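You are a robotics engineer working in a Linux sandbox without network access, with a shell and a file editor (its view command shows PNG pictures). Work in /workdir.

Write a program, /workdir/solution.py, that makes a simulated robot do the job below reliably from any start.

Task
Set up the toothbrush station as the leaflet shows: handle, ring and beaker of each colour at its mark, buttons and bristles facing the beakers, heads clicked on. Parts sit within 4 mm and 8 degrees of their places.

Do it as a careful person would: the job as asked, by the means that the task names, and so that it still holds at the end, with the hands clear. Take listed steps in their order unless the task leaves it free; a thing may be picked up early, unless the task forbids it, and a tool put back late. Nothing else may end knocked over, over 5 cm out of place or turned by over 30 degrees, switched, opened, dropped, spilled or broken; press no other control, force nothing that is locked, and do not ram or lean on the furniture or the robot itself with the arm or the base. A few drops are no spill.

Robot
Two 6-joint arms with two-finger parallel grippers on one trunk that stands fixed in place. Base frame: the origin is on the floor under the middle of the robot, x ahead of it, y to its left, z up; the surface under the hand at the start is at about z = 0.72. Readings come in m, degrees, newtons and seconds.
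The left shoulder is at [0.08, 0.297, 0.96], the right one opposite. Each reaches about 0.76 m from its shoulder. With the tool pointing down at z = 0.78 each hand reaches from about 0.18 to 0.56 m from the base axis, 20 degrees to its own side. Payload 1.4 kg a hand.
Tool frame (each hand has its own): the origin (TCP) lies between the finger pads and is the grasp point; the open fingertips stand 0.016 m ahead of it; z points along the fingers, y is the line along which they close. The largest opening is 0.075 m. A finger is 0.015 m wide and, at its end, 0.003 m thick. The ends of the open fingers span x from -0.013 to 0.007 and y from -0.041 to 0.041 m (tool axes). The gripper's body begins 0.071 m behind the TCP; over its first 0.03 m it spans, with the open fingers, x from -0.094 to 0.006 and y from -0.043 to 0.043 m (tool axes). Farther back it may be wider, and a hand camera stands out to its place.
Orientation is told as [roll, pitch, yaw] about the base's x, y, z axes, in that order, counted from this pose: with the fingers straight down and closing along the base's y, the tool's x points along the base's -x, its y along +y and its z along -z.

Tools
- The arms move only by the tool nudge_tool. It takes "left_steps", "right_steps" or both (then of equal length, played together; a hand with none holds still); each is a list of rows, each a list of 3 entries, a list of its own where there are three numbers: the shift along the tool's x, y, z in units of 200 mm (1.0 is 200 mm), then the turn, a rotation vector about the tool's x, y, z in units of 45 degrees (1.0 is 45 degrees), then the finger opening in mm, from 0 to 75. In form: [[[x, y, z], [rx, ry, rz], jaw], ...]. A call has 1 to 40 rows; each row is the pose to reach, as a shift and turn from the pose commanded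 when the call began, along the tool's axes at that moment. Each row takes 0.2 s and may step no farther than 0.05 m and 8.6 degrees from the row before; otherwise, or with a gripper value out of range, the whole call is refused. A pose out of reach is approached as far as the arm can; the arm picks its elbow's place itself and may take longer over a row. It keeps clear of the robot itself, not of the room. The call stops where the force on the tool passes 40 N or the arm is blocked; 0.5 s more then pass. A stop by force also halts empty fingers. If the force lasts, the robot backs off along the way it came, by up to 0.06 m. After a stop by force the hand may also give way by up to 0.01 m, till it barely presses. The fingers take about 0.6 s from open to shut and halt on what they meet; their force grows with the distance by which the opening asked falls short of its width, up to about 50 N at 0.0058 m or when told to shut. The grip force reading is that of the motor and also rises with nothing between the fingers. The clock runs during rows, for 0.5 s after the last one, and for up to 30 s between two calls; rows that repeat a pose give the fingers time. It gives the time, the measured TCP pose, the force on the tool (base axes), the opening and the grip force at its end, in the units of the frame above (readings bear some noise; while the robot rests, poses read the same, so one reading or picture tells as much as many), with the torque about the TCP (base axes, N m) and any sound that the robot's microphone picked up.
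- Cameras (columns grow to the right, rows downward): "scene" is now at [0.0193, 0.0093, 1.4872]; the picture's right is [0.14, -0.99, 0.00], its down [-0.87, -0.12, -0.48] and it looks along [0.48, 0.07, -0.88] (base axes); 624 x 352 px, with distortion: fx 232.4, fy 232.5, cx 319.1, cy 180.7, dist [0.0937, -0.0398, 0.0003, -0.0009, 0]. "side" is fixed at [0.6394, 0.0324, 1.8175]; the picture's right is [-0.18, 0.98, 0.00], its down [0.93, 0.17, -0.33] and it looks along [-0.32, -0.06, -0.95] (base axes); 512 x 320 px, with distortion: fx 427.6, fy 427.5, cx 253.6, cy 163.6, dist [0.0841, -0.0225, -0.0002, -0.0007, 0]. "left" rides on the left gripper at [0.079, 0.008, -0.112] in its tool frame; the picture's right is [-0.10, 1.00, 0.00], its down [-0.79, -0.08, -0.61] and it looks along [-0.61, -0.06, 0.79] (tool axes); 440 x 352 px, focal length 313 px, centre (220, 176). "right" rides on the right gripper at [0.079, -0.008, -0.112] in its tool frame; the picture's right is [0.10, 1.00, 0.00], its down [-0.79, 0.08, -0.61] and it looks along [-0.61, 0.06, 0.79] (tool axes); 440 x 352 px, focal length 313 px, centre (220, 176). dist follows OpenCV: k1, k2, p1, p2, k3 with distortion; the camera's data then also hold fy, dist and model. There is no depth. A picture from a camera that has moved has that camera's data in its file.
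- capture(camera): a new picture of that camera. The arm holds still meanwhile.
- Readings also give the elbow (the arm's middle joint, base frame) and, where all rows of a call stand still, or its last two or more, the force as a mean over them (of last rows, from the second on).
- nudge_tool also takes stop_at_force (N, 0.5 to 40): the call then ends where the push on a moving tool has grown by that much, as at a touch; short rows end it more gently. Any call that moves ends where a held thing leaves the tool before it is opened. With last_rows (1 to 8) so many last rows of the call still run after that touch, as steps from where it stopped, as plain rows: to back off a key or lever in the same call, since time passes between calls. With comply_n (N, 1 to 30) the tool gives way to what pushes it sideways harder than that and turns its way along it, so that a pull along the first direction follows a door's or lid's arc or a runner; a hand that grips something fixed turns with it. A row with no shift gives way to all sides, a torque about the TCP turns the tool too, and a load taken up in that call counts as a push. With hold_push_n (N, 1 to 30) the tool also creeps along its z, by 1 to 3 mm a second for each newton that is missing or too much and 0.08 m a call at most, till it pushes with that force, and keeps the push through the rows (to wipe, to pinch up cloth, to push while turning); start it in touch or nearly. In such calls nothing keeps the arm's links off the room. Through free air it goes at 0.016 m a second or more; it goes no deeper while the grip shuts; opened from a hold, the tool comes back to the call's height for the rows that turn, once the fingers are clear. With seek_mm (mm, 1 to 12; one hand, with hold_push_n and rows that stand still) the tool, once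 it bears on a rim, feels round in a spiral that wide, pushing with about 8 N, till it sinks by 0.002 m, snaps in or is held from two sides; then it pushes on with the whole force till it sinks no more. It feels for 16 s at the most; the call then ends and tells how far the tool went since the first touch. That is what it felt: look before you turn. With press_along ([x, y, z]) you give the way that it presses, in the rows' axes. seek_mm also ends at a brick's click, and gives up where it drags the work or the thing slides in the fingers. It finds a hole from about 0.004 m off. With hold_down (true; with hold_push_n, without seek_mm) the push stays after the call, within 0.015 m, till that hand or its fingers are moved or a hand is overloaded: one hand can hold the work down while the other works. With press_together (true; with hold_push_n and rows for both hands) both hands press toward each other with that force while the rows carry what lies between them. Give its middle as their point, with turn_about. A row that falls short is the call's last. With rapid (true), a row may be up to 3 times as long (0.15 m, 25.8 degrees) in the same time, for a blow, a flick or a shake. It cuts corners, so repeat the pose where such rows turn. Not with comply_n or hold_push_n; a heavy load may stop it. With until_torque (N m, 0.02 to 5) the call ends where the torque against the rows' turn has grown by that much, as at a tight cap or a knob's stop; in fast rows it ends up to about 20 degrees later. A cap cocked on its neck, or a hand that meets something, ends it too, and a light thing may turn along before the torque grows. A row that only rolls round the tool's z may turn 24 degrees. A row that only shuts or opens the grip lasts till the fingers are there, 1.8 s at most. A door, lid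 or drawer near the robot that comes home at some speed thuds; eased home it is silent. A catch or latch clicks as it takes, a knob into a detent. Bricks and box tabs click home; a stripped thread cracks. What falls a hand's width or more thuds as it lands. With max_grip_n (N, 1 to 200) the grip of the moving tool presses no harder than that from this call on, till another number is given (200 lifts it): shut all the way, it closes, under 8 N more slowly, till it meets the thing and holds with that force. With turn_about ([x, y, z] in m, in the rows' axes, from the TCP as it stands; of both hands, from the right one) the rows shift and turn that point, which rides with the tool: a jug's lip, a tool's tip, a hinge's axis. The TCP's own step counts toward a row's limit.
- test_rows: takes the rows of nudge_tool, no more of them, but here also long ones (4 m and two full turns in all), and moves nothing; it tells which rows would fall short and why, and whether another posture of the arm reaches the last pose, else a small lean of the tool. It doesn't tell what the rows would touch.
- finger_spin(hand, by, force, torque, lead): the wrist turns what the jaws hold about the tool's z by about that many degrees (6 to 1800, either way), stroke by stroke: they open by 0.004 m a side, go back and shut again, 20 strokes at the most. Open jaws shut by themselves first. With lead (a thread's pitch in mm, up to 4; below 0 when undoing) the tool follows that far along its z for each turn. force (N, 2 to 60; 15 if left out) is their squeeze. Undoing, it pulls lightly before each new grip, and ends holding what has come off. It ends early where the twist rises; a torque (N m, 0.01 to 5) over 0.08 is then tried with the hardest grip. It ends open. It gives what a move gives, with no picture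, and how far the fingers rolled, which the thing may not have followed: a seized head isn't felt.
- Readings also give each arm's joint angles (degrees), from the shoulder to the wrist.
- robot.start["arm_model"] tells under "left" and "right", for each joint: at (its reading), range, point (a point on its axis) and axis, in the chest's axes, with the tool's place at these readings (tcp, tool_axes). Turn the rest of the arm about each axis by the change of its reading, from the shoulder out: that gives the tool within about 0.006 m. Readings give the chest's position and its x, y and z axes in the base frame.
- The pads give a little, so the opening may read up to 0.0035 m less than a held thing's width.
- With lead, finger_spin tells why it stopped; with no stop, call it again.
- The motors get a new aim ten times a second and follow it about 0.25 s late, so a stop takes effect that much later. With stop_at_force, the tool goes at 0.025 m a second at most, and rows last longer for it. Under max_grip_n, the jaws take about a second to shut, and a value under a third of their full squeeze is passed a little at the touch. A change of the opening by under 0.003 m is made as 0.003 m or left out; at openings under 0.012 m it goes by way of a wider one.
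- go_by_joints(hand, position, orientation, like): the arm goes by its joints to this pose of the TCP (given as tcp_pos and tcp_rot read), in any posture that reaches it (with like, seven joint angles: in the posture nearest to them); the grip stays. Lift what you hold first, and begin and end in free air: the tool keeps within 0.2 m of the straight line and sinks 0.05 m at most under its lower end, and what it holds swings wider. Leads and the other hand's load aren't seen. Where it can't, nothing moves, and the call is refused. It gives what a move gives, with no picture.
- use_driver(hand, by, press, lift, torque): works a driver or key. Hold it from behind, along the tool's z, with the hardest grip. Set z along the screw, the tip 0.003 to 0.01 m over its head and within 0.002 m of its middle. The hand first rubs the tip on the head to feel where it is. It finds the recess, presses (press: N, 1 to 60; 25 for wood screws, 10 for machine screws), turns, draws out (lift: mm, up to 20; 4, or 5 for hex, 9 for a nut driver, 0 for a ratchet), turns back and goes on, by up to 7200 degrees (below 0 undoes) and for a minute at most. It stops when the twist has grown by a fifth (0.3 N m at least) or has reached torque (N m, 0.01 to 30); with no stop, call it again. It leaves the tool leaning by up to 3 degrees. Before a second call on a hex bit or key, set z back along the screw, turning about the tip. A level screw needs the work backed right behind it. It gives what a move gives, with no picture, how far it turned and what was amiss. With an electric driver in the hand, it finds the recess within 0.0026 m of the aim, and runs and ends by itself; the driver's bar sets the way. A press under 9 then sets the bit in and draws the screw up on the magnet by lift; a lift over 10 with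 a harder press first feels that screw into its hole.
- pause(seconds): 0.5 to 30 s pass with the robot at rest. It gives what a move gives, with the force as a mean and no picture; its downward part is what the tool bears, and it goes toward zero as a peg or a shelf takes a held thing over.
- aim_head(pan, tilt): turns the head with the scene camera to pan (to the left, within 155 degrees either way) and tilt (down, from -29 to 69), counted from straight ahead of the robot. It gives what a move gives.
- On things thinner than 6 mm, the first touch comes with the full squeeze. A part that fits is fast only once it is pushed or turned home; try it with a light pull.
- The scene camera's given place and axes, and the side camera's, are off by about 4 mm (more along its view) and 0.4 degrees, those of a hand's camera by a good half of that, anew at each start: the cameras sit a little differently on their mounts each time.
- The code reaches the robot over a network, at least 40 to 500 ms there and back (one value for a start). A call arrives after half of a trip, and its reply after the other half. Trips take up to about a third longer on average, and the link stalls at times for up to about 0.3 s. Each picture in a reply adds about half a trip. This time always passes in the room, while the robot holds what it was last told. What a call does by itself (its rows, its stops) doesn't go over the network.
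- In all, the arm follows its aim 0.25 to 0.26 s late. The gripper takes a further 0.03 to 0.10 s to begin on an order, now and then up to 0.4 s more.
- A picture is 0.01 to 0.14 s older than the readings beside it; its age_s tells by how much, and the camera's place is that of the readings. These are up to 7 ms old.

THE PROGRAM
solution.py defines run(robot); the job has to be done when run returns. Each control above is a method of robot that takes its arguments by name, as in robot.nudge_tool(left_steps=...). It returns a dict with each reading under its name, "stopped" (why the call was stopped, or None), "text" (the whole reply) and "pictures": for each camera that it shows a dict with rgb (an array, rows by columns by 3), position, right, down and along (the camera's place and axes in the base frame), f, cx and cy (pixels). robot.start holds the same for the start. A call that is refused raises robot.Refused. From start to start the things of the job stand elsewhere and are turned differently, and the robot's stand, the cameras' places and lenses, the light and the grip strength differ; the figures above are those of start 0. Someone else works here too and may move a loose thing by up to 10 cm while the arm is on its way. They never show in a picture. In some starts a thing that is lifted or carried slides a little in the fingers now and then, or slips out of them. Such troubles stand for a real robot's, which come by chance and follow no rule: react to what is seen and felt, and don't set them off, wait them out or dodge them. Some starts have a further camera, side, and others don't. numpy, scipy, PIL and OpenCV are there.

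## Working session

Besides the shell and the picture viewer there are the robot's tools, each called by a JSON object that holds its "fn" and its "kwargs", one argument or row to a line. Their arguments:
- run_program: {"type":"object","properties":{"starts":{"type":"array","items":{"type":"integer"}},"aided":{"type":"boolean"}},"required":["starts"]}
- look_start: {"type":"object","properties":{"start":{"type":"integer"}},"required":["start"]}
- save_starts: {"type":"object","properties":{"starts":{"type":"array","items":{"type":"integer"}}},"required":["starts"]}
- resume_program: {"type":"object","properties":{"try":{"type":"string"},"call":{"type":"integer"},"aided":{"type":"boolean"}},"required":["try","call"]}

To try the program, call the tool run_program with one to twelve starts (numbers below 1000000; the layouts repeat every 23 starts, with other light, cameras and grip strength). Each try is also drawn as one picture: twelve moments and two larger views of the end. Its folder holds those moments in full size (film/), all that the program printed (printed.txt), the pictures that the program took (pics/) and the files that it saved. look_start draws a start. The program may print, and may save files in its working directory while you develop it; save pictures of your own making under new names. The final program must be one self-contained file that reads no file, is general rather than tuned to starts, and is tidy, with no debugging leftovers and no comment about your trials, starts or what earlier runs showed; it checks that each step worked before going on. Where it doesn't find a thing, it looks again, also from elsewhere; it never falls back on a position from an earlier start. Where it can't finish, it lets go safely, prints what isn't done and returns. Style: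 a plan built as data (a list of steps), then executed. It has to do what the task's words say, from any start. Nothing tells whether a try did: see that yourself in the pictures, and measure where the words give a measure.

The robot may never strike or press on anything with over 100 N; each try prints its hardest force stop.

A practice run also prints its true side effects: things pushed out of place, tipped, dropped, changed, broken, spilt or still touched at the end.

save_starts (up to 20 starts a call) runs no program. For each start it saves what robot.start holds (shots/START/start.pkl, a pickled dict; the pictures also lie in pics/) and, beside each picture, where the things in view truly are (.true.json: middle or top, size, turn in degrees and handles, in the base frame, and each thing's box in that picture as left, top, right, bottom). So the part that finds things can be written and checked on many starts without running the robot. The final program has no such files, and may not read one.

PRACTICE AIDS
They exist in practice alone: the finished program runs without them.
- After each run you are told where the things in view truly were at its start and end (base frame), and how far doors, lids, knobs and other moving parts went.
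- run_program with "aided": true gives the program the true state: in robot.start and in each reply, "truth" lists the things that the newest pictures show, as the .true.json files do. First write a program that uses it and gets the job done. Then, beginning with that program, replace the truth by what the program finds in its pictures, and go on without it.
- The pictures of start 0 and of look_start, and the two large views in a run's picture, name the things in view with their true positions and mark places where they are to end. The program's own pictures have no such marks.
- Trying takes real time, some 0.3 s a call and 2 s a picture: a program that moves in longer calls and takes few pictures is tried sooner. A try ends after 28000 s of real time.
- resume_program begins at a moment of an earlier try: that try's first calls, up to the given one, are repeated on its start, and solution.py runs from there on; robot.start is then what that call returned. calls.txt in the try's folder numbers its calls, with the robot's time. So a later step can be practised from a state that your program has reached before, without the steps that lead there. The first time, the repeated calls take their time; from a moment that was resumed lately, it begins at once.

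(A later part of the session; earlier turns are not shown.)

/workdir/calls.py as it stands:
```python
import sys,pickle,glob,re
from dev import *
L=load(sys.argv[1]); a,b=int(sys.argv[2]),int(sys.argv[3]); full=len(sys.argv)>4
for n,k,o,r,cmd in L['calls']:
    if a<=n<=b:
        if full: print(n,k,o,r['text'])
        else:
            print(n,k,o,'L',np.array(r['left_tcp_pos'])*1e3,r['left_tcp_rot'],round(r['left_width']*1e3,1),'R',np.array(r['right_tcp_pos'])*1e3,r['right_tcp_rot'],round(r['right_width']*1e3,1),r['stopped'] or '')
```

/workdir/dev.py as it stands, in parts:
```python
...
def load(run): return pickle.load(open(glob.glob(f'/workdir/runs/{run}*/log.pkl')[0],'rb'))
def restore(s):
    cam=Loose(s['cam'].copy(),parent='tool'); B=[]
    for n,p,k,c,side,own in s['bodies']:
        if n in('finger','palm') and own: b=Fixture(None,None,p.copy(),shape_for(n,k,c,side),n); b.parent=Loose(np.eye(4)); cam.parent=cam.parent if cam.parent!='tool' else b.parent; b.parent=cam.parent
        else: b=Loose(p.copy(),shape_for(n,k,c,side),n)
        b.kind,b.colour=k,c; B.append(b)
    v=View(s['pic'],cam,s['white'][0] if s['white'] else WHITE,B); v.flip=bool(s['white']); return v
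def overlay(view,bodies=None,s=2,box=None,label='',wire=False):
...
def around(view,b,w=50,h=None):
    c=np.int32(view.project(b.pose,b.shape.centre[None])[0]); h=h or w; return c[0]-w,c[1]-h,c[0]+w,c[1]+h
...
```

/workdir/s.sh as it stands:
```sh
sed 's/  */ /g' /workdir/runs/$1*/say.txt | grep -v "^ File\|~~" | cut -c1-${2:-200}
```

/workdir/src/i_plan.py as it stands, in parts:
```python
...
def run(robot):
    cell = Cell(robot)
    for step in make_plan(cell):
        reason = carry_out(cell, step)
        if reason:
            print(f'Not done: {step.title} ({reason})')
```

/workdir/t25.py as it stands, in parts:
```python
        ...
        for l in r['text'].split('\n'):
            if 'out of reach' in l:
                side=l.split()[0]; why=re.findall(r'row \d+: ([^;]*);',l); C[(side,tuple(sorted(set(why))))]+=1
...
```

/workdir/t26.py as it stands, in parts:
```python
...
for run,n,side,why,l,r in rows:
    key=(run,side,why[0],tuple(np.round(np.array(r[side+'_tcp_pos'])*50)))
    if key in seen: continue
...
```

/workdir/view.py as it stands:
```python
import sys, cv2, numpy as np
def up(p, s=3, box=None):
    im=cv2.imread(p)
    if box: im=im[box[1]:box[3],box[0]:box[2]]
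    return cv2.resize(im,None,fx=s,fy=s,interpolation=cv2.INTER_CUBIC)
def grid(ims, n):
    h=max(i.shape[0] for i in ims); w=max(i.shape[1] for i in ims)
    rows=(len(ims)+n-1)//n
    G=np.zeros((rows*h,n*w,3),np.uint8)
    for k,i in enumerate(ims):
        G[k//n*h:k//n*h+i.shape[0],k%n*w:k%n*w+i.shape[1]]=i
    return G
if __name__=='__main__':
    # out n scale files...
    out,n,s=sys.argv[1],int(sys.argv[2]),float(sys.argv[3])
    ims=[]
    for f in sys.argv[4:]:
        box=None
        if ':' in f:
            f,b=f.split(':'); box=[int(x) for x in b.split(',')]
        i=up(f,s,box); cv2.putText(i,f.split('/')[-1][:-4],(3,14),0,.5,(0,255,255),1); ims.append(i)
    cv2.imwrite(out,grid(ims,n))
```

View /workdir/v/a.png

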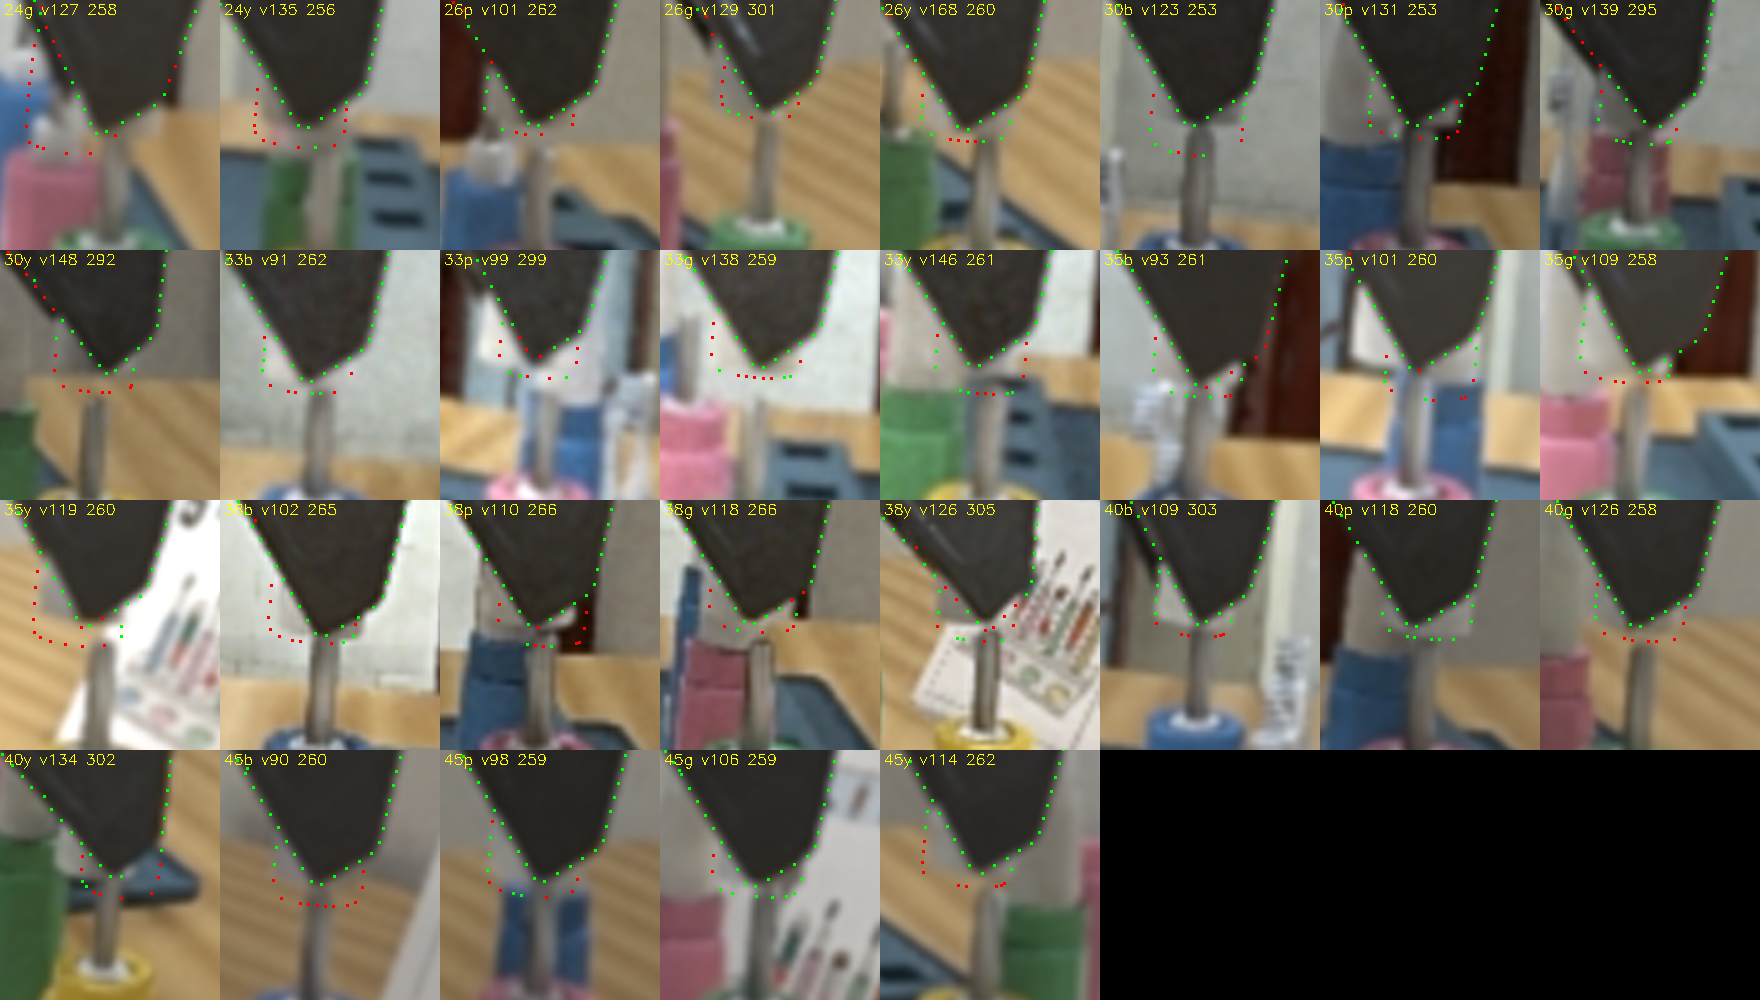

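```bash
cd /workdir; sh s.sh 023_start25 230 | sed -n '/== set in the green head 0/,/== set in the green head 2/p'; for s in 24 35; do sh s.sh 023_start$s 230 | sed -n '/== set in the yellow head 0/,/== set in the mint/p' | grep -v above | tail -12; done;  sh s.sh 023_start37 230 | sed -n '/== set in the pink head 0/,/== set in the green head 0/p' | grep -v "above\|peck"
```

```text
== set in the green head 0 1278s
 grasp 13 36 70.0 0.0
 #549 v135 L: green head n92 0.87 x16 d5.2
 #552 v136 L: green head MISS n99 0.58 x6/n18 0.28 x13 d20.9
 miss [ 3.6 -1.7 -3.6] width 12.5 13.4
 #556 v137 L: green head MISS n90 0.54 x18/n73 0.57 x32 d12.5
 vantage 64.0 260.0 12.0 0.0
 #558 v138 R: base n147 1.00 x1 d0.6; blue handle n33 0.97 x0 d0.1; pink handle n68 0.88 x0 d0.2; green handle n61 0.84 x0 d0.1; yellow handle n29 0.86 x0 d0.2
 #560 v139 L: base n115 0.97 x4 d1.6; pink handle n69 0.86 x1 d0.3; green handle n91 0.90 x0 d0.1; yellow handle n85 0.86 x0 d0.1; green head n88 0.61 x14/n85 0.62 x20 d13.6
 #563 v140 L: pink handle n26 0.73 x0 d0.2; green handle n72 0.89 x0 d0.2; yellow handle n94 0.79 x0 d0.2; green head n74 0.65 x1/n83 0.43 x19 d15.1
 #565 v141 R: base n156 1.00 x0 d0.1; blue handle n33 0.88 x0 d0.0; pink handle n69 0.90 x0 d0.2; green handle n62 0.81 x0 d0.1; yellow handle n28 0.89 x0 d0.3; green head MISS n13 0.07 x0/n11 0.69 x4 d6.4
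 above [-0.1 0.4 20.3] rot [-0. 0.2 -0.1]
 peck [0. 0.] -> [-0.5 -0.4 9.4] [-0.4 -0.4 -0.4]
 down [0.7 1. 4.1] [-0.3 0.3 -0.2]
! set in the green head the green head went past the shaft #569
== set in the green head 1 1332s
 vantage 64.0 300.0 20.0 0.0
 #571 v142 R: base n224 0.99 x3 d1.7; blue handle n30 0.90 x0 d0.1; pink handle n56 0.93 x1 d0.2; green handle n65 1.00 x1 d0.4; yellow handle n35 1.00 x0 d0.2; green head MISS n12 0.00 x0/n15 0.59 x13 d10.2
 #573 v143 L: base n136 0.97 x1 d0.8; pink handle n75 0.93 x0 d0.2; green handle n96 0.94 x0 d0.1; yellow handle n83 0.89 x0 d0.1; green head n80 0.74 x1 d0.4
 #576 v144 L: pink handle n28 0.64 x1/n29 0.62 x0 d0.1; green handle n72 0.89 x1 d0.4; yellow handle n89 0.82 x0 d0.3; green head n80 0.66 x1/n84 0.65 x5 d3.1
 #578 v145 R: base n217 1.00 x0 d0.3; blue handle n30 0.93 x0 d0.0; pink handle n56 0.93 x0 d0.1; green handle n63 0.97 x1 d0.3; yellow handle n36 0.89 x0 d0.0
 above [ 0.3 -0.1 20.9] rot [-0. 0. -0.1]
 peck [0. 0.] -> [ 0.2 0.5 10.4] [ 0.5 -0.4 0. ]
 down [ 0.7 -0.1 3.8] [0.4 0. 0.8]
! set in the green head the green head went past the shaft #582
== set in the green head 2 1358s
 #466 v135 R: base n202 0.98 x0 d0.4; yellow handle n56 0.88 x0 d0.1
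 peck [0. 0.] -> [ 2.7 2.4 16.6] [-0.2 -0.9 2. ]
 peck [ 0. -1.3] -> [ 3.8 2.2 16.5] [-0.1 0.4 2.6]
 peck [0. 1.3] -> [ 0.4 1. 12.2] [-0.4 2.2 0.1]
 down [ 2.2 3.1 10.3] [ 1.1 -0.5 2.7]
 press 16 [ 2. 3.4 10. ] [ 2.2 -3.7 2.3]
 press 21 [ 2.1 3.3 10. ] [ 0.8 -0.7 2.5]
 press 26 [2.3 2.9 9.7] [-1.8 3.2 1.7]
 #480 v136 R: base n202 0.98 x1 d0.4; yellow handle n56 0.91 x0 d0.2; yellow head MISS n59 0.34 x2/n59 0.37 x3 d0.9
 #481 v137 L: pink handle n23 1.00 x2 d1.5; green handle n55 0.85 x1 d0.5; yellow handle n64 0.95 x1 d0.4; yellow head n94 0.74 x17/n73 0.53 x26 d5.4
 left [ 0. 1.5 11.6] rot [ 0.1 -1.3 -0.7]
== set in the mint dispenser 0 1232s
 peck [ 0. -2.6] -> [ 2.8 0.3 16.4] [-2.4 1.1 1.3]
 peck [ 1.3 -1.5] -> [ 5.2 1.5 16.3] [ 1.5 -1.6 0.8]
 peck [-1.3 -1.5] -> [ 1. 1.6 16.1] [-1.3 1.9 0.7]
 #412 v121 R: base n227 0.91 x1 d0.5; blue handle n51 0.94 x0 d0.3; pink handle n57 0.96 x0 d0.1; green handle n69 0.97 x0 d0.2; yellow handle n63 0.92 x0 d0.2
 peck [1.3 1.5] -> [ 2. 2. 12.8] [-0.9 -0.5 1.5]
 down [ 3.6 4.6 10.2] [ 0.3 -0.7 1.9]
 press 16 [2. 3.2 0.9] [ 0.7 -0.2 0.9]
 press 21 [ 1.1 3. -2.4] [ 0.2 -0.3 -1.2]
 press 26 [ 1.2 2.8 -2.5] [ 0.7 -0.6 -1.2]
 #420 v122 R: base n229 0.90 x1 d0.4; blue handle n51 0.90 x0 d0.1; pink handle n57 0.96 x0 d0.1; green handle n69 0.97 x0 d0.2; yellow handle n60 0.90 x1 d0.3; yellow head n61 0.70 x8/n61 0.74 x8 d3.9
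 left [-1.1 -0.9 -5.1] rot [-1.4 1.2 -0.3]
== set in the mint dispenser 0 1024s
== set in the pink head 0 649s
 grasp 13 36 120.0 0.0
 #283 v93 L: base n163 0.61 x1/n134 0.61 x1 d2.9; pink head n99 0.82 x6 d1.5
 #286 v94 L: pink head n122 0.90 x2 d0.9
 miss [-0.8 -0.9 -0.1] width 12.7 13.4
 #290 v95 L: pink head n91 0.87 x2 d0.8
 vantage 112.0 260.0 12.0 -18.0
 #292 v96 R: blue handle n33 0.73 x1 d1.1; pink handle n52 0.83 x12 d1.7; green handle n20 0.75 x1 d0.4
 #294 v97 L: base n117 0.99 x0 d0.1; blue handle n81 0.86 x1 d0.5; pink handle n91 0.86 x0 d0.3; green handle n79 0.97 x0 d0.4; pink head n92 0.87 x0 d0.1
 #297 v98 L: blue handle n83 0.94 x0 d0.4; pink handle n79 0.95 x0 d0.1; green handle n41 0.78 x0 d0.3; pink head n90 0.87 x0 d0.1
 #299 v99 R: blue handle n34 0.71 x4 d0.9; pink handle n42 0.90 x2 d0.6; green handle n20 0.75 x0 d0.2
 #312 v100 R: blue handle n34 0.68 x5/n34 0.71 x2 d1.0; pink handle n42 0.93 x2 d0.6; green handle n20 0.85 x0 d0.2; pink head n13 0.77 x4 d1.8
 #325 v101 R: blue handle n34 0.74 x5 d0.9; pink handle n43 0.88 x1 d0.5; green handle n19 0.79 x0 d0.1; pink head n12 0.75 x0 d0.3
! set in the pink head the pink head does not go in #334
== set in the pink head 1 786s
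 vantage 104.0 300.0 12.0 0.0
 #336 v102 R: base n109 0.94 x1 d0.7; blue handle n24 0.96 x0 d0.1; pink handle n31 0.94 x0 d0.0; green handle n34 0.85 x1 d0.3
! set in the pink head the left hand fell short of its goal #337
== set in the pink head 2 790s
 vantage 104.0 300.0 12.0 -18.0
 #339 v103 R: base n100 1.00 x0 d0.4; blue handle n25 1.00 x1 d0.3; pink handle n29 0.76 x0 d0.2; green handle n31 0.94 x1 d0.4; pink head n15 1.00 x1 d0.7
 #341 v104 L: base n112 0.99 x0 d0.3; blue handle n79 0.92 x1 d0.5; pink handle n91 0.84 x1 d0.3; green handle n79 0.97 x0 d0.3; pink head n90 0.83 x0 d0.2
 #344 v105 L: blue handle n75 0.84 x0 d0.2; pink handle n60 0.85 x3 d0.9; green handle n29 0.69 x1/n28 0.79 x0 d0.2; pink head n89 0.89 x0 d0.1
 #346 v106 R: base n102 0.98 x0 d0.2; blue handle n25 1.00 x1 d0.3; pink handle n29 0.93 x0 d0.2; green handle n32 0.66 x0/n32 0.94 x1 d0.4
 down [ 0.8 2.7 11.2] [0.7 0.1 2.5]
 press 16 [ 0.8 2.7 11.2] [ 1.1 -0.4 2.5]
 press 21 [ 0.8 2.7 11.2] [-0.1 -1. 3.3]
 press 26 [ 0.8 2.8 11.2] [ 0.5 -0.8 2.4]
 #355 v107 R: base n100 0.99 x0 d0.3; blue handle n25 0.96 x0 d0.2; pink handle n31 0.77 x2 d0.5; green handle n34 0.88 x1 d0.6
 #356 v108 L: blue handle n93 0.88 x0 d0.4; pink handle n90 0.79 x1 d0.1; green handle MISS n46 0.11 x0/n47 0.13 x0 d0.2; pink head n106 0.75 x16 d4.8
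 left [ 2. 3.2 13.6] rot [-0.2 1.5 0.6]
== set in the green head 0 819s
```

```bash
cd /workdir; rm -f v/a.png; cat > two.py <<'E'
# two.py cols scale run:k[:name:w:h] ...
from dev import *
ims=[]; C={}
for a in sys.argv[3:]:
    run,k,*r=a.split(':'); L=C.setdefault(run,None) or load(run); C[run]=L; v=restore(L['views'][int(k)]); bx=None
    if r: bx=around(v,[b for b in v.bodies if r[0] in b.name][0],*map(int,r[1:]))
    ims.append(overlay(v,s=int(sys.argv[2]),box=bx,label=run[4:]+' v'+k,wire=True))
cv2.imwrite('v/a.png',tiles(ims,int(sys.argv[1])))
E
python3 two.py 5 3 "023_start25:135:green head:60:100" "023_start25:136:green head:60:100" "023_start25:137:green head:60:100" "023_start35:121:yellow head:60:100" "023_start35:122:yellow head:60:100"; python3 calls.py 023_start35 413 419
```

```text
413 nudge_tool {} L [480.8 -14.3 888. ] [-2.2, -32.5, -25.9] 13.3 R [ 403.5 -101.3  912.6] [3.9, -46.9, 44.3] 75.0 
414 nudge_tool {} L [483.2 -15.8 885.3] [-2.3, -33.4, -26.0] 13.3 R [ 403.5 -101.3  912.6] [3.9, -46.9, 44.3] 75.0 
415 nudge_tool {} L [481.9 -14.5 876. ] [-2.2, -32.9, -25.9] 13.3 R [ 403.5 -101.3  912.7] [3.9, -46.9, 44.3] 75.0 
416 nudge_tool {} L [481.7 -13.6 872.8] [-2.2, -32.6, -26.0] 13.3 R [ 403.5 -101.3  912.7] [3.9, -46.9, 44.3] 75.0 
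417 nudge_tool {} L [481.5 -13.8 872.7] [-2.1, -32.7, -26.0] 13.3 R [ 403.5 -101.3  912.8] [3.9, -46.9, 44.3] 75.0 
418 nudge_tool {} L [475.3  -9.6 869.8] [-1.7, -30.9, -26.2] 20.2 R [ 403.5 -101.3  912.8] [3.9, -46.9, 44.3] 75.0 
419 nudge_tool {} L [456.8   2.4 906.8] [-1.7, -30.6, -26.3] 20.2 R [ 403.5 -101.2  912.8] [3.9, -46.9, 44.3] 75.0 
```

View /workdir/v/a.png

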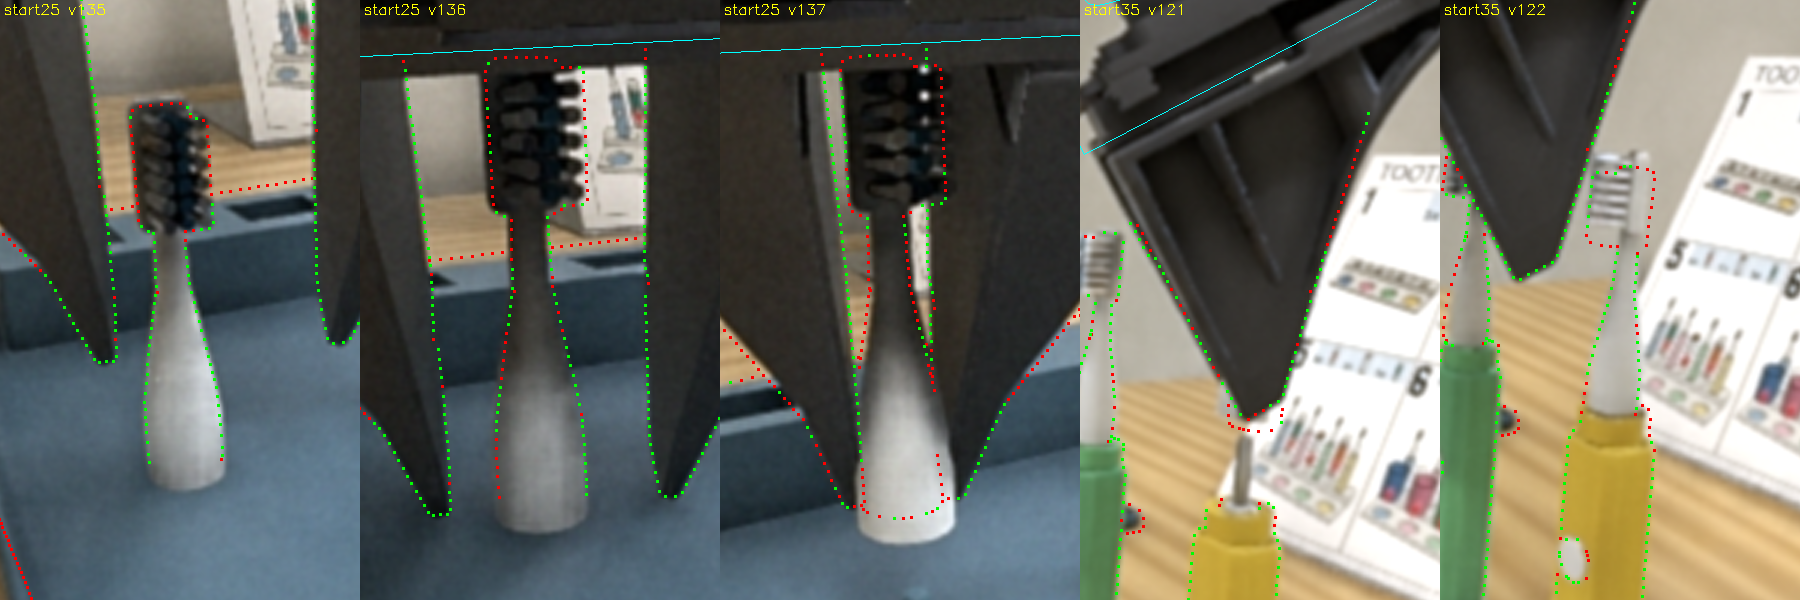

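```bash
cd /workdir; sh s.sh 023_start24 200 | sed -n '/== set in the blue ring 0/,/== set in the yellow ring 0/p' | grep -v "above\|vantage" | awk '!/peck/ || ++n%5==1' | cut -c1-170 | head -90; python3 - <<'E'
import pickle
L=pickle.load(open('/workdir/layouts.pkl','rb'))
for k in range(23):
    hs=[t['centre'] for n,t in L[k].items() if 'handle' in n]; import numpy as np
    hx=np.median([h[0] for h in hs])*1e3; y0=np.mean([h[1] for h in hs])*1e3
    print(k,round(hx),round(y0-315),[(n[0],round(t['centre'][0]*1e3),round(t['centre'][0]*1e3-hx+90),round(t['centre'][1]*1e3-y0),round(t['foot_top_z'][0]*1e3),t['tilt']) for n,t in L[k].items() if 'ring' in n])
E
```

```text
== set in the blue ring 0 374s
 grasp 2.4 -6 92.98402600108935 70.0
 #152 v47 L: left tray n217 0.97 x3 d2.5; blue ring n37 0.89 x0 d0.4
 #155 v48 L: blue ring n45 0.69 x0/n45 0.69 x0 d0.4
 miss [-4.9 -1.8 -2.6] width 0.0 18.2
! set in the blue ring the fingers missed the blue ring #159
== set in the blue ring 1 399s
! set in the blue ring the left hand fell short of its goal #161
== set in the blue ring 2 407s
 #163 v49 L: base n131 0.76 x0 d0.9
 found blue ring [242.3 350. 723.7] -87 err [ 2.3 0. -1.3]
 draw out 92.92481500134461 14.0 [14. 0. 0.]
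 #165 v50 L: left tray n141 0.99 x1 d0.9; blue ring n35 0.91 x3 d1.5
 #168 v51 L: blue ring n27 0.89 x0 d0.2
 #173 v52 L: blue ring n33 0.79 x5 d13.9
! set in the blue ring there is no clear grasp of the blue ring #173
== set in the blue ring 3 441s
 draw out 103.0243229295326 22.0 [14. 0. 0.]
 #175 v53 L: left tray n175 0.96 x2 d1.2; blue ring n35 0.77 x1 d0.7
 #178 v54 L: blue ring n28 0.82 x0 d0.3
 #183 v55 L: blue ring n35 0.80 x5 d13.7
 grasp 2.4 -6 421.0833038507809 -260.0
 #185 v56 L: left tray n258 0.96 x1 d0.6; blue ring n37 0.86 x1 d1.7
 #187 STOPPED stopped in row 5 (left hand): the force on the tool passed its limit at 40 N (the readings are from after the stop); the commanded pose is now the measured 
 #188 v57 L: blue ring MISS n45 0.56 x8/n45 0.58 x0 d2.3
 miss [-8.1 -0.3 -1.1] width 0.7 18.2
! set in the blue ring the fingers missed the blue ring #192
== set in the blue ring 4 495s
 #194 v58 L: 
 #196 v59 L: 
 #198 v60 L: base n223 0.85 x1 d1.1
 found blue ring [244.3 372.7 723.9] -90 err [ 4.3 -0.3 -1.1]
 draw out -59.59752575698219 14.0 [14. 0. 0.]
 #200 v61 L: left tray n177 0.94 x2 d1.4; blue ring n30 1.00 x3 d1.5
 #203 v62 L: blue ring n28 1.00 x1 d0.8
 #208 v63 L: base n113 0.63 x0/n86 0.56 x11 d24.6; blue ring n33 0.88 x4 d12.7
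 grasp 2.4 -6 449.29561683496337 -280.0
 #210 v64 L: left tray n205 0.96 x1 d0.6; blue ring n31 0.87 x2 d1.3
! set in the blue ring there is too little room at the blue ring #210
== set in the blue ring 5 544s
 draw out 89.99322363297898 22.0 [14. 0. 0.]
 #212 v65 L: left tray n166 0.98 x1 d0.8; blue ring n35 0.83 x2 d0.9
 #215 v66 L: blue ring n33 0.82 x1 d0.5
 #220 v67 L: blue ring n35 0.77 x4 d11.9
 grasp 2.4 -6 104.96246055128259 60.0
 #222 v68 L: left tray n143 0.97 x2 d1.0; blue ring n37 0.81 x4 d1.7
 #225 v69 L: blue ring MISS n45 0.51 x1/n44 0.50 x0 d1.0
 miss [-4.2 3.7 -0.9] width 16.9 18.2
 #229 v70 L: blue ring n43 0.79 x1 d0.9
 #231 v71 R: blue handle n78 1.00 x1 d0.6
 #234 v72 L: base n433 1.00 x1 d0.7; blue handle n30 0.83 x0 d0.1; pink handle n75 0.79 x0 d0.1; blue ring n29 0.93 x0 d0.3
 #237 v73 L: base n328 0.98 x4 d1.7; blue handle n38 0.87 x2 d0.5; pink handle n24 0.92 x2 d0.3; blue ring n25 0.92 x0 d0.2
 #238 v74 R: 
 #242 v75 R: 
 peck [0. 0.] -> [12.7 3.2 8.3] [-0.3 1.3 4.7]
 #255 v76 R: 
 peck [ 0. -2.6] -> [ 1.6 -2.3 7.9] [ 0.2 -2.2 1.6]
 #268 v77 R: 
 peck [0. 2.6] -> [3.5 3.1 7.9] [ 0.8 -1.9 3. ]
! set in the blue ring the blue ring does not go in #277
== set in the pink ring 0 766s
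 grasp 2.4 20 388.1381464091884 -300.0
 #284 v78 L: base n169 0.82 x0 d0.6; left tray n165 0.97 x2 d1.0; pink ring n36 1.00 x0 d0.2
 #287 v79 L: base n131 0.78 x1 d0.7; pink ring n44 0.93 x1 d0.5
 miss [-7.4 3.7 1.1] width 0.0 18.2
! set in the pink ring the fingers missed the pink ring #291
== set in the pink ring 1 788s
 #293 v80 L: base n111 0.80 x2 d2.1
 found pink ring [275.9 239.7 723.5] -82 err [ 3.9 -1.3 -1.5]
 grasp 2.4 20 382.45930646163816 -290.0
 #295 v81 L: base n160 0.82 x0 d0.5; left tray n164 0.97 x1 d0.8; pink ring n37 1.00 x0 d0.8
 #298 v82 L: base n120 0.78 x0 d0.2; pink ring n44 1.00 x0 d0.3
 miss [-7.1 4.1 1. ] width 0.0 18.2
! set in the pink ring the fingers missed the pink ring #302
== set in the pink ring 2 810s
 #304 v83 L: base n295 0.92 x1 d0.9
 found pink ring [273.2 245.1 723.6] -89 err [ 4.2 -0.9 -1.4]
 grasp 2.4 20 348.74226356785397 -260.0
! set in the pink ring the left hand fell short of its goal #305
== set in the pink ring 3 822s
 draw out -88.74226356785398 32.0 [-7. 12.1 0. ]
 #307 v84 L: base n277 0.74 x1 d1.5; left tray n172 0.98 x2 d0.9; pink ring n36 1.00 x1 d1.1
 #310 v85 L: base n233 0.73 x1 d0.5; pink ring n43 0.98 x1 d0.6
 #315 v86 L: base n243 0.70 x2/n199 0.55 x22 d29.8; pink ring n39 1.00 x1 d4.3
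 grasp 2.4 20 348.69874594823887 -260.0
 #317 v87 L: base n216 0.81 x0 d0.4; left tray n181 0.94 x0 d0.3; pink ring n37 1.00 x0 d0.3
 #320 v88 L: base n182 0.74 x0 d0.4; pink ring n43 0.95 x9 d1.8
 miss [-5.8 5.6 -0.3] width 0.0 18.2
! set in the pink ring the fingers missed the pink ring #324
== set in the pink ring 4 866s
0 470 0 [('b', 336, -44, -3, 725, 0), ('p', 290, -90, -93, 725, 0), ('g', 309, -71, 156, 720, 0), ('y', 325, -55, -47, 725, 0)]
1 465 -1 [('b', 246, -129, 34, 725, 0), ('p', 276, -99, -78, 725, 0), ('g', 306, -69, 63, 725, 0), ('y', 326, -49, -45, 725, 0)]
2 470 -50 [('b', 336, -44, 65, 725, 0), ('p', 277, -103, -68, 725, 0), ('g', 311, -69, 112, 725, 0), ('y', 340, -40, 3, 725, 0)]
3 620 50 [('b', 400, -130, 55, 725, 0), ('p', 483, -47, -103, 725, 0), ('g', 491, -39, 85, 725, 0), ('y', 411, -119, -37, 725, 0)]
4 520 -100 [('b', 312, -118, 30, 725, 0), ('p', 320, -110, -90, 725, 0), ('g', 316, -114, 94, 725, 0), ('y', 358, -72, -57, 725, 0)]
5 570 50 [('b', 438, -42, 7, 725, 0), ('p', 416, -64, -102, 725, 0), ('g', 367, -113, 101, 725, 0), ('y', 364, -116, -50, 725, 0)]
6 564 -47 [('b', 365, -109, 57, 725, 0), ('p', 364, -110, -73, 725, 0), ('g', 349, -125, 125, 725, 0), ('y', 416, -58, -17, 725, 0)]
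7 570 0 [('b', 435, -45, 17, 725, 0), ('p', 360, -120, -73, 725, 0), ('g', 355, -125, 81, 725, 0), ('y', 347, -133, -10, 725, 0)]
8 620 100 [('b', 486, -44, 52, 725, 0), ('p', 440, -90, -93, 725, 0), ('g', 484, -46, 88, 725, 0), ('y', 424, -106, -53, 725, 0)]
9 620 100 [('b', 440, -90, 31, 725, 0), ('p', 402, -128, -66, 725, 0), ('g', 483, -47, 70, 725, 0), ('y', 468, -62, -14, 725, 0)]
10 520 100 [('b', 328, -102, 39, 725, 0), ('p', 297, -133, -58, 725, 0), ('g', 313, -117, 106, 725, 0), ('y', 382, -48, 16, 725, 0)]
11 470 90 [('b', 255, -124, 38, 725, 0), ('p', 284, -96, -57, 725, 0), ('g', 248, -132, 107, 725, 0), ('y', 331, -48, -9, 725, 0)]
12 620 100 [('b', 417, -113, 8, 725, 0), ('p', 432, -98, -75, 725, 0), ('g', 447, -83, 62, 725, 0), ('y', 461, -69, -13, 725, 0)]
13 570 0 [('b', 431, -49, 57, 725, 0), ('p', 390, -90, -93, 725, 0), ('g', 428, -52, 106, 725, 0), ('y', 437, -43, -74, 725, 0)]
14 470 50 [('g', 331, -49, 117, 725, 0)]
15 570 -50 [('b', 388, -92, 68, 725, 0), ('p', 351, -129, -68, 725, 0), ('g', 423, -57, 110, 725, 0), ('y', 424, -56, -4, 725, 0)]
16 520 0 [('b', 298, -132, 39, 725, 0), ('p', 318, -112, -71, 725, 0), ('g', 340, -90, 93, 725, 0), ('y', 366, -64, -54, 725, 0)]
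17 617 -46 [('b', 477, -50, 25, 725, 0), ('p', 424, -103, -65, 725, 0), ('g', 460, -67, 88, 725, 0), ('y', 429, -98, -21, 725, 0)]
18 470 -50 [('b', 225, -155, 3, 720, 0), ('p', 335, -45, -75, 725, 0), ('g', 250, -130, 57, 725, 0), ('y', 262, -118, -34, 725, 0)]
19 520 50 [('b', 299, -131, 36, 725, 0), ('p', 298, -132, -54, 725, 0), ('g', 316, -114, 129, 726, 0), ('y', 367, -63, 7, 725, 0)]
20 570 0 [('b', 355, -125, 45, 725, 0), ('p', 389, -91, -76, 725, 0), ('g', 410, -70, 60, 725, 0), ('y', 423, -57, -15, 725, 0)]
21 570 0 [('b', 353, -127, 10, 725, 0), ('p', 390, -90, -93, 725, 0), ('g', 441, -39, 103, 725, 0), ('y', 428, -52, -30, 725, 0)]
22 558 -49 [('b', 416, -52, -1, 725, 0), ('p', 344, -124, -103, 725, 0), ('g', 410, -58, 110, 725, 0), ('y', 355, -114, -26, 725, 0)]
```

```bash
cd /workdir; cat > calls.py <<'E'
import sys,pickle,glob,re
from dev import *
L=load(sys.argv[1]); a,b=int(sys.argv[2]),int(sys.argv[3]); full=len(sys.argv)>4 and sys.argv[4]=='f'
sides=[('left','right')['LR'.index(c)] for c in (sys.argv[4] if len(sys.argv)>4 and not full else 'LR')]
C=L['calls']
for i,(n,k,o,r,cmd) in enumerate(C):
    if a<=n<=b:
        if full: print(n,k,o,r['text'])
        else:
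            s=f'{n} {o or ""}'
            for x in sides:
                p=np.array(r[x+'_tcp_pos'])*1e3; c=C[min(i+1,len(C)-1)][4][x=='right'][:3,3]
                s+=f" {x[0]} {p} cmd-{np.round(c-p,1)} {r[x+'_tcp_rot']} w{r[x+'_width']*1e3:.1f} F{r[x+'_contact_force']}"
            print(s,r['stopped'] or '',[l[:90] for l in r['text'].split('\n') if 'out of reach' in l] or '')
E
python3 calls.py 023_start24 283 291 L; python3 calls.py 023_start24 151 158 L;  python3 calls.py 023_start24 184 190 L; rm -f v/a.png; python3 two.py 2 2 023_start24:78 023_start24:79 023_start24:48 023_start24:57
```

```text
283  l [276.9 249.3 780. ] cmd-[-0.2  1.3  0.1] [3.2, -17.7, -62.2] w30.6 F[-0.4, 0.6, 0.7]  
285  l [282.5 240.9 759.7] cmd-[-1.4  3.3 -0.6] [3.3, -18.1, -62.4] w30.6 F[0.3, 1.3, 0.3]  
286  l [286.5 234.3 739. ] cmd-[-1.2  3.1 -0.5] [3.4, -17.9, -62.7] w30.6 F[0.4, 0.9, 0.1]  
288  l [285.2 235.1 739. ] cmd-[ 0.3  2.7 -1.4] [3.2, -17.8, -62.2] w31.0 F[-0.5, -1.1, 3.2]  
289 {'max_grip_n': 25} l [285.7 233.5 738.7] cmd-[-0.2  4.3 -1.1] [2.9, -17.9, -62.5] w0.0 F[-0.5, 0.7, 1.4]  
290  l [291.2 234.5 739.3] cmd-[-5.7  3.3 -1.7] [4.5, -18.2, -62.9] w29.9 F[-0.1, 1.1, 0.3]  
291  l [287.9 244.8 780. ] cmd-[-0.4  2.1  0.5] [5.8, -20.2, -62.8] w29.9 F[0.1, -0.5, -1.3]  
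151  l [260.9 346.4 788.3] cmd-[ 0.1  0.9 -0.3] [3.1, 8.4, -3.0] w30.6 F[-1.6, -0.9, 1.1]  
153  l [256.8 346.1 766.2] cmd-[-0.4  0.9 -0.9] [3.0, 8.6, -3.0] w30.6 F[-0.1, -0.3, 1.0]  
154  l [254.1 346.  743.9] cmd-[ 0.1  1.  -0.5] [3.2, 8.9, -3.0] w30.6 F[-0.5, 0.9, 1.0]  
156  l [253.5 347.3 743.8] cmd-[-4.1  3.3 -1.6] [2.6, 8.4, -3.1] w30.2 F[0.4, -0.3, 3.0]  
157 {'max_grip_n': 25} l [254.4 350.3 743.8] cmd-[-5.   0.3 -1.6] [3.5, 8.2, -3.1] w0.0 F[-1.8, -0.2, 2.8]  
158  l [254.9 354.6 744.6] cmd-[-5.5 -4.  -2.4] [4.8, 8.4, -3.2] w29.9 F[0.2, 0.3, 1.9]  
184  l [248.  341.4 783.2] cmd-[ 3.2  3.1 -0.4] [1.3, 9.1, -21.8] w31.0 F[-0.2, 0.6, 0.3]  
186  l [246.5 342.  758.3] cmd-[1.9 3.7 0.6] [1.3, 9.1, -21.9] w31.0 F[-0.7, -0.3, 1.0]  
187  l [251.8 347.5 745.4] cmd-[-0.1  1.1 -0.2] [3.1, 9.3, -21.8] w31.0 F[-1.4, 0.2, 1.2] stopped in row 5 (left hand): the force on the tool passed its limit at 40 N (the readings are from after the stop); the commanded pose is now the measured one 
189  l [252.7 348.5 743.7] cmd-[-11.4   2.2  -5.4] [1.6, 7.7, -23.4] w31.0 F[1.5, -1.4, 8.5]  
190 {'max_grip_n': 25} l [254.  351.1 743.7] cmd-[-12.7  -0.4  -5.4] [2.2, 7.7, -23.5] w0.7 F[1.7, -0.7, 7.5]  
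```

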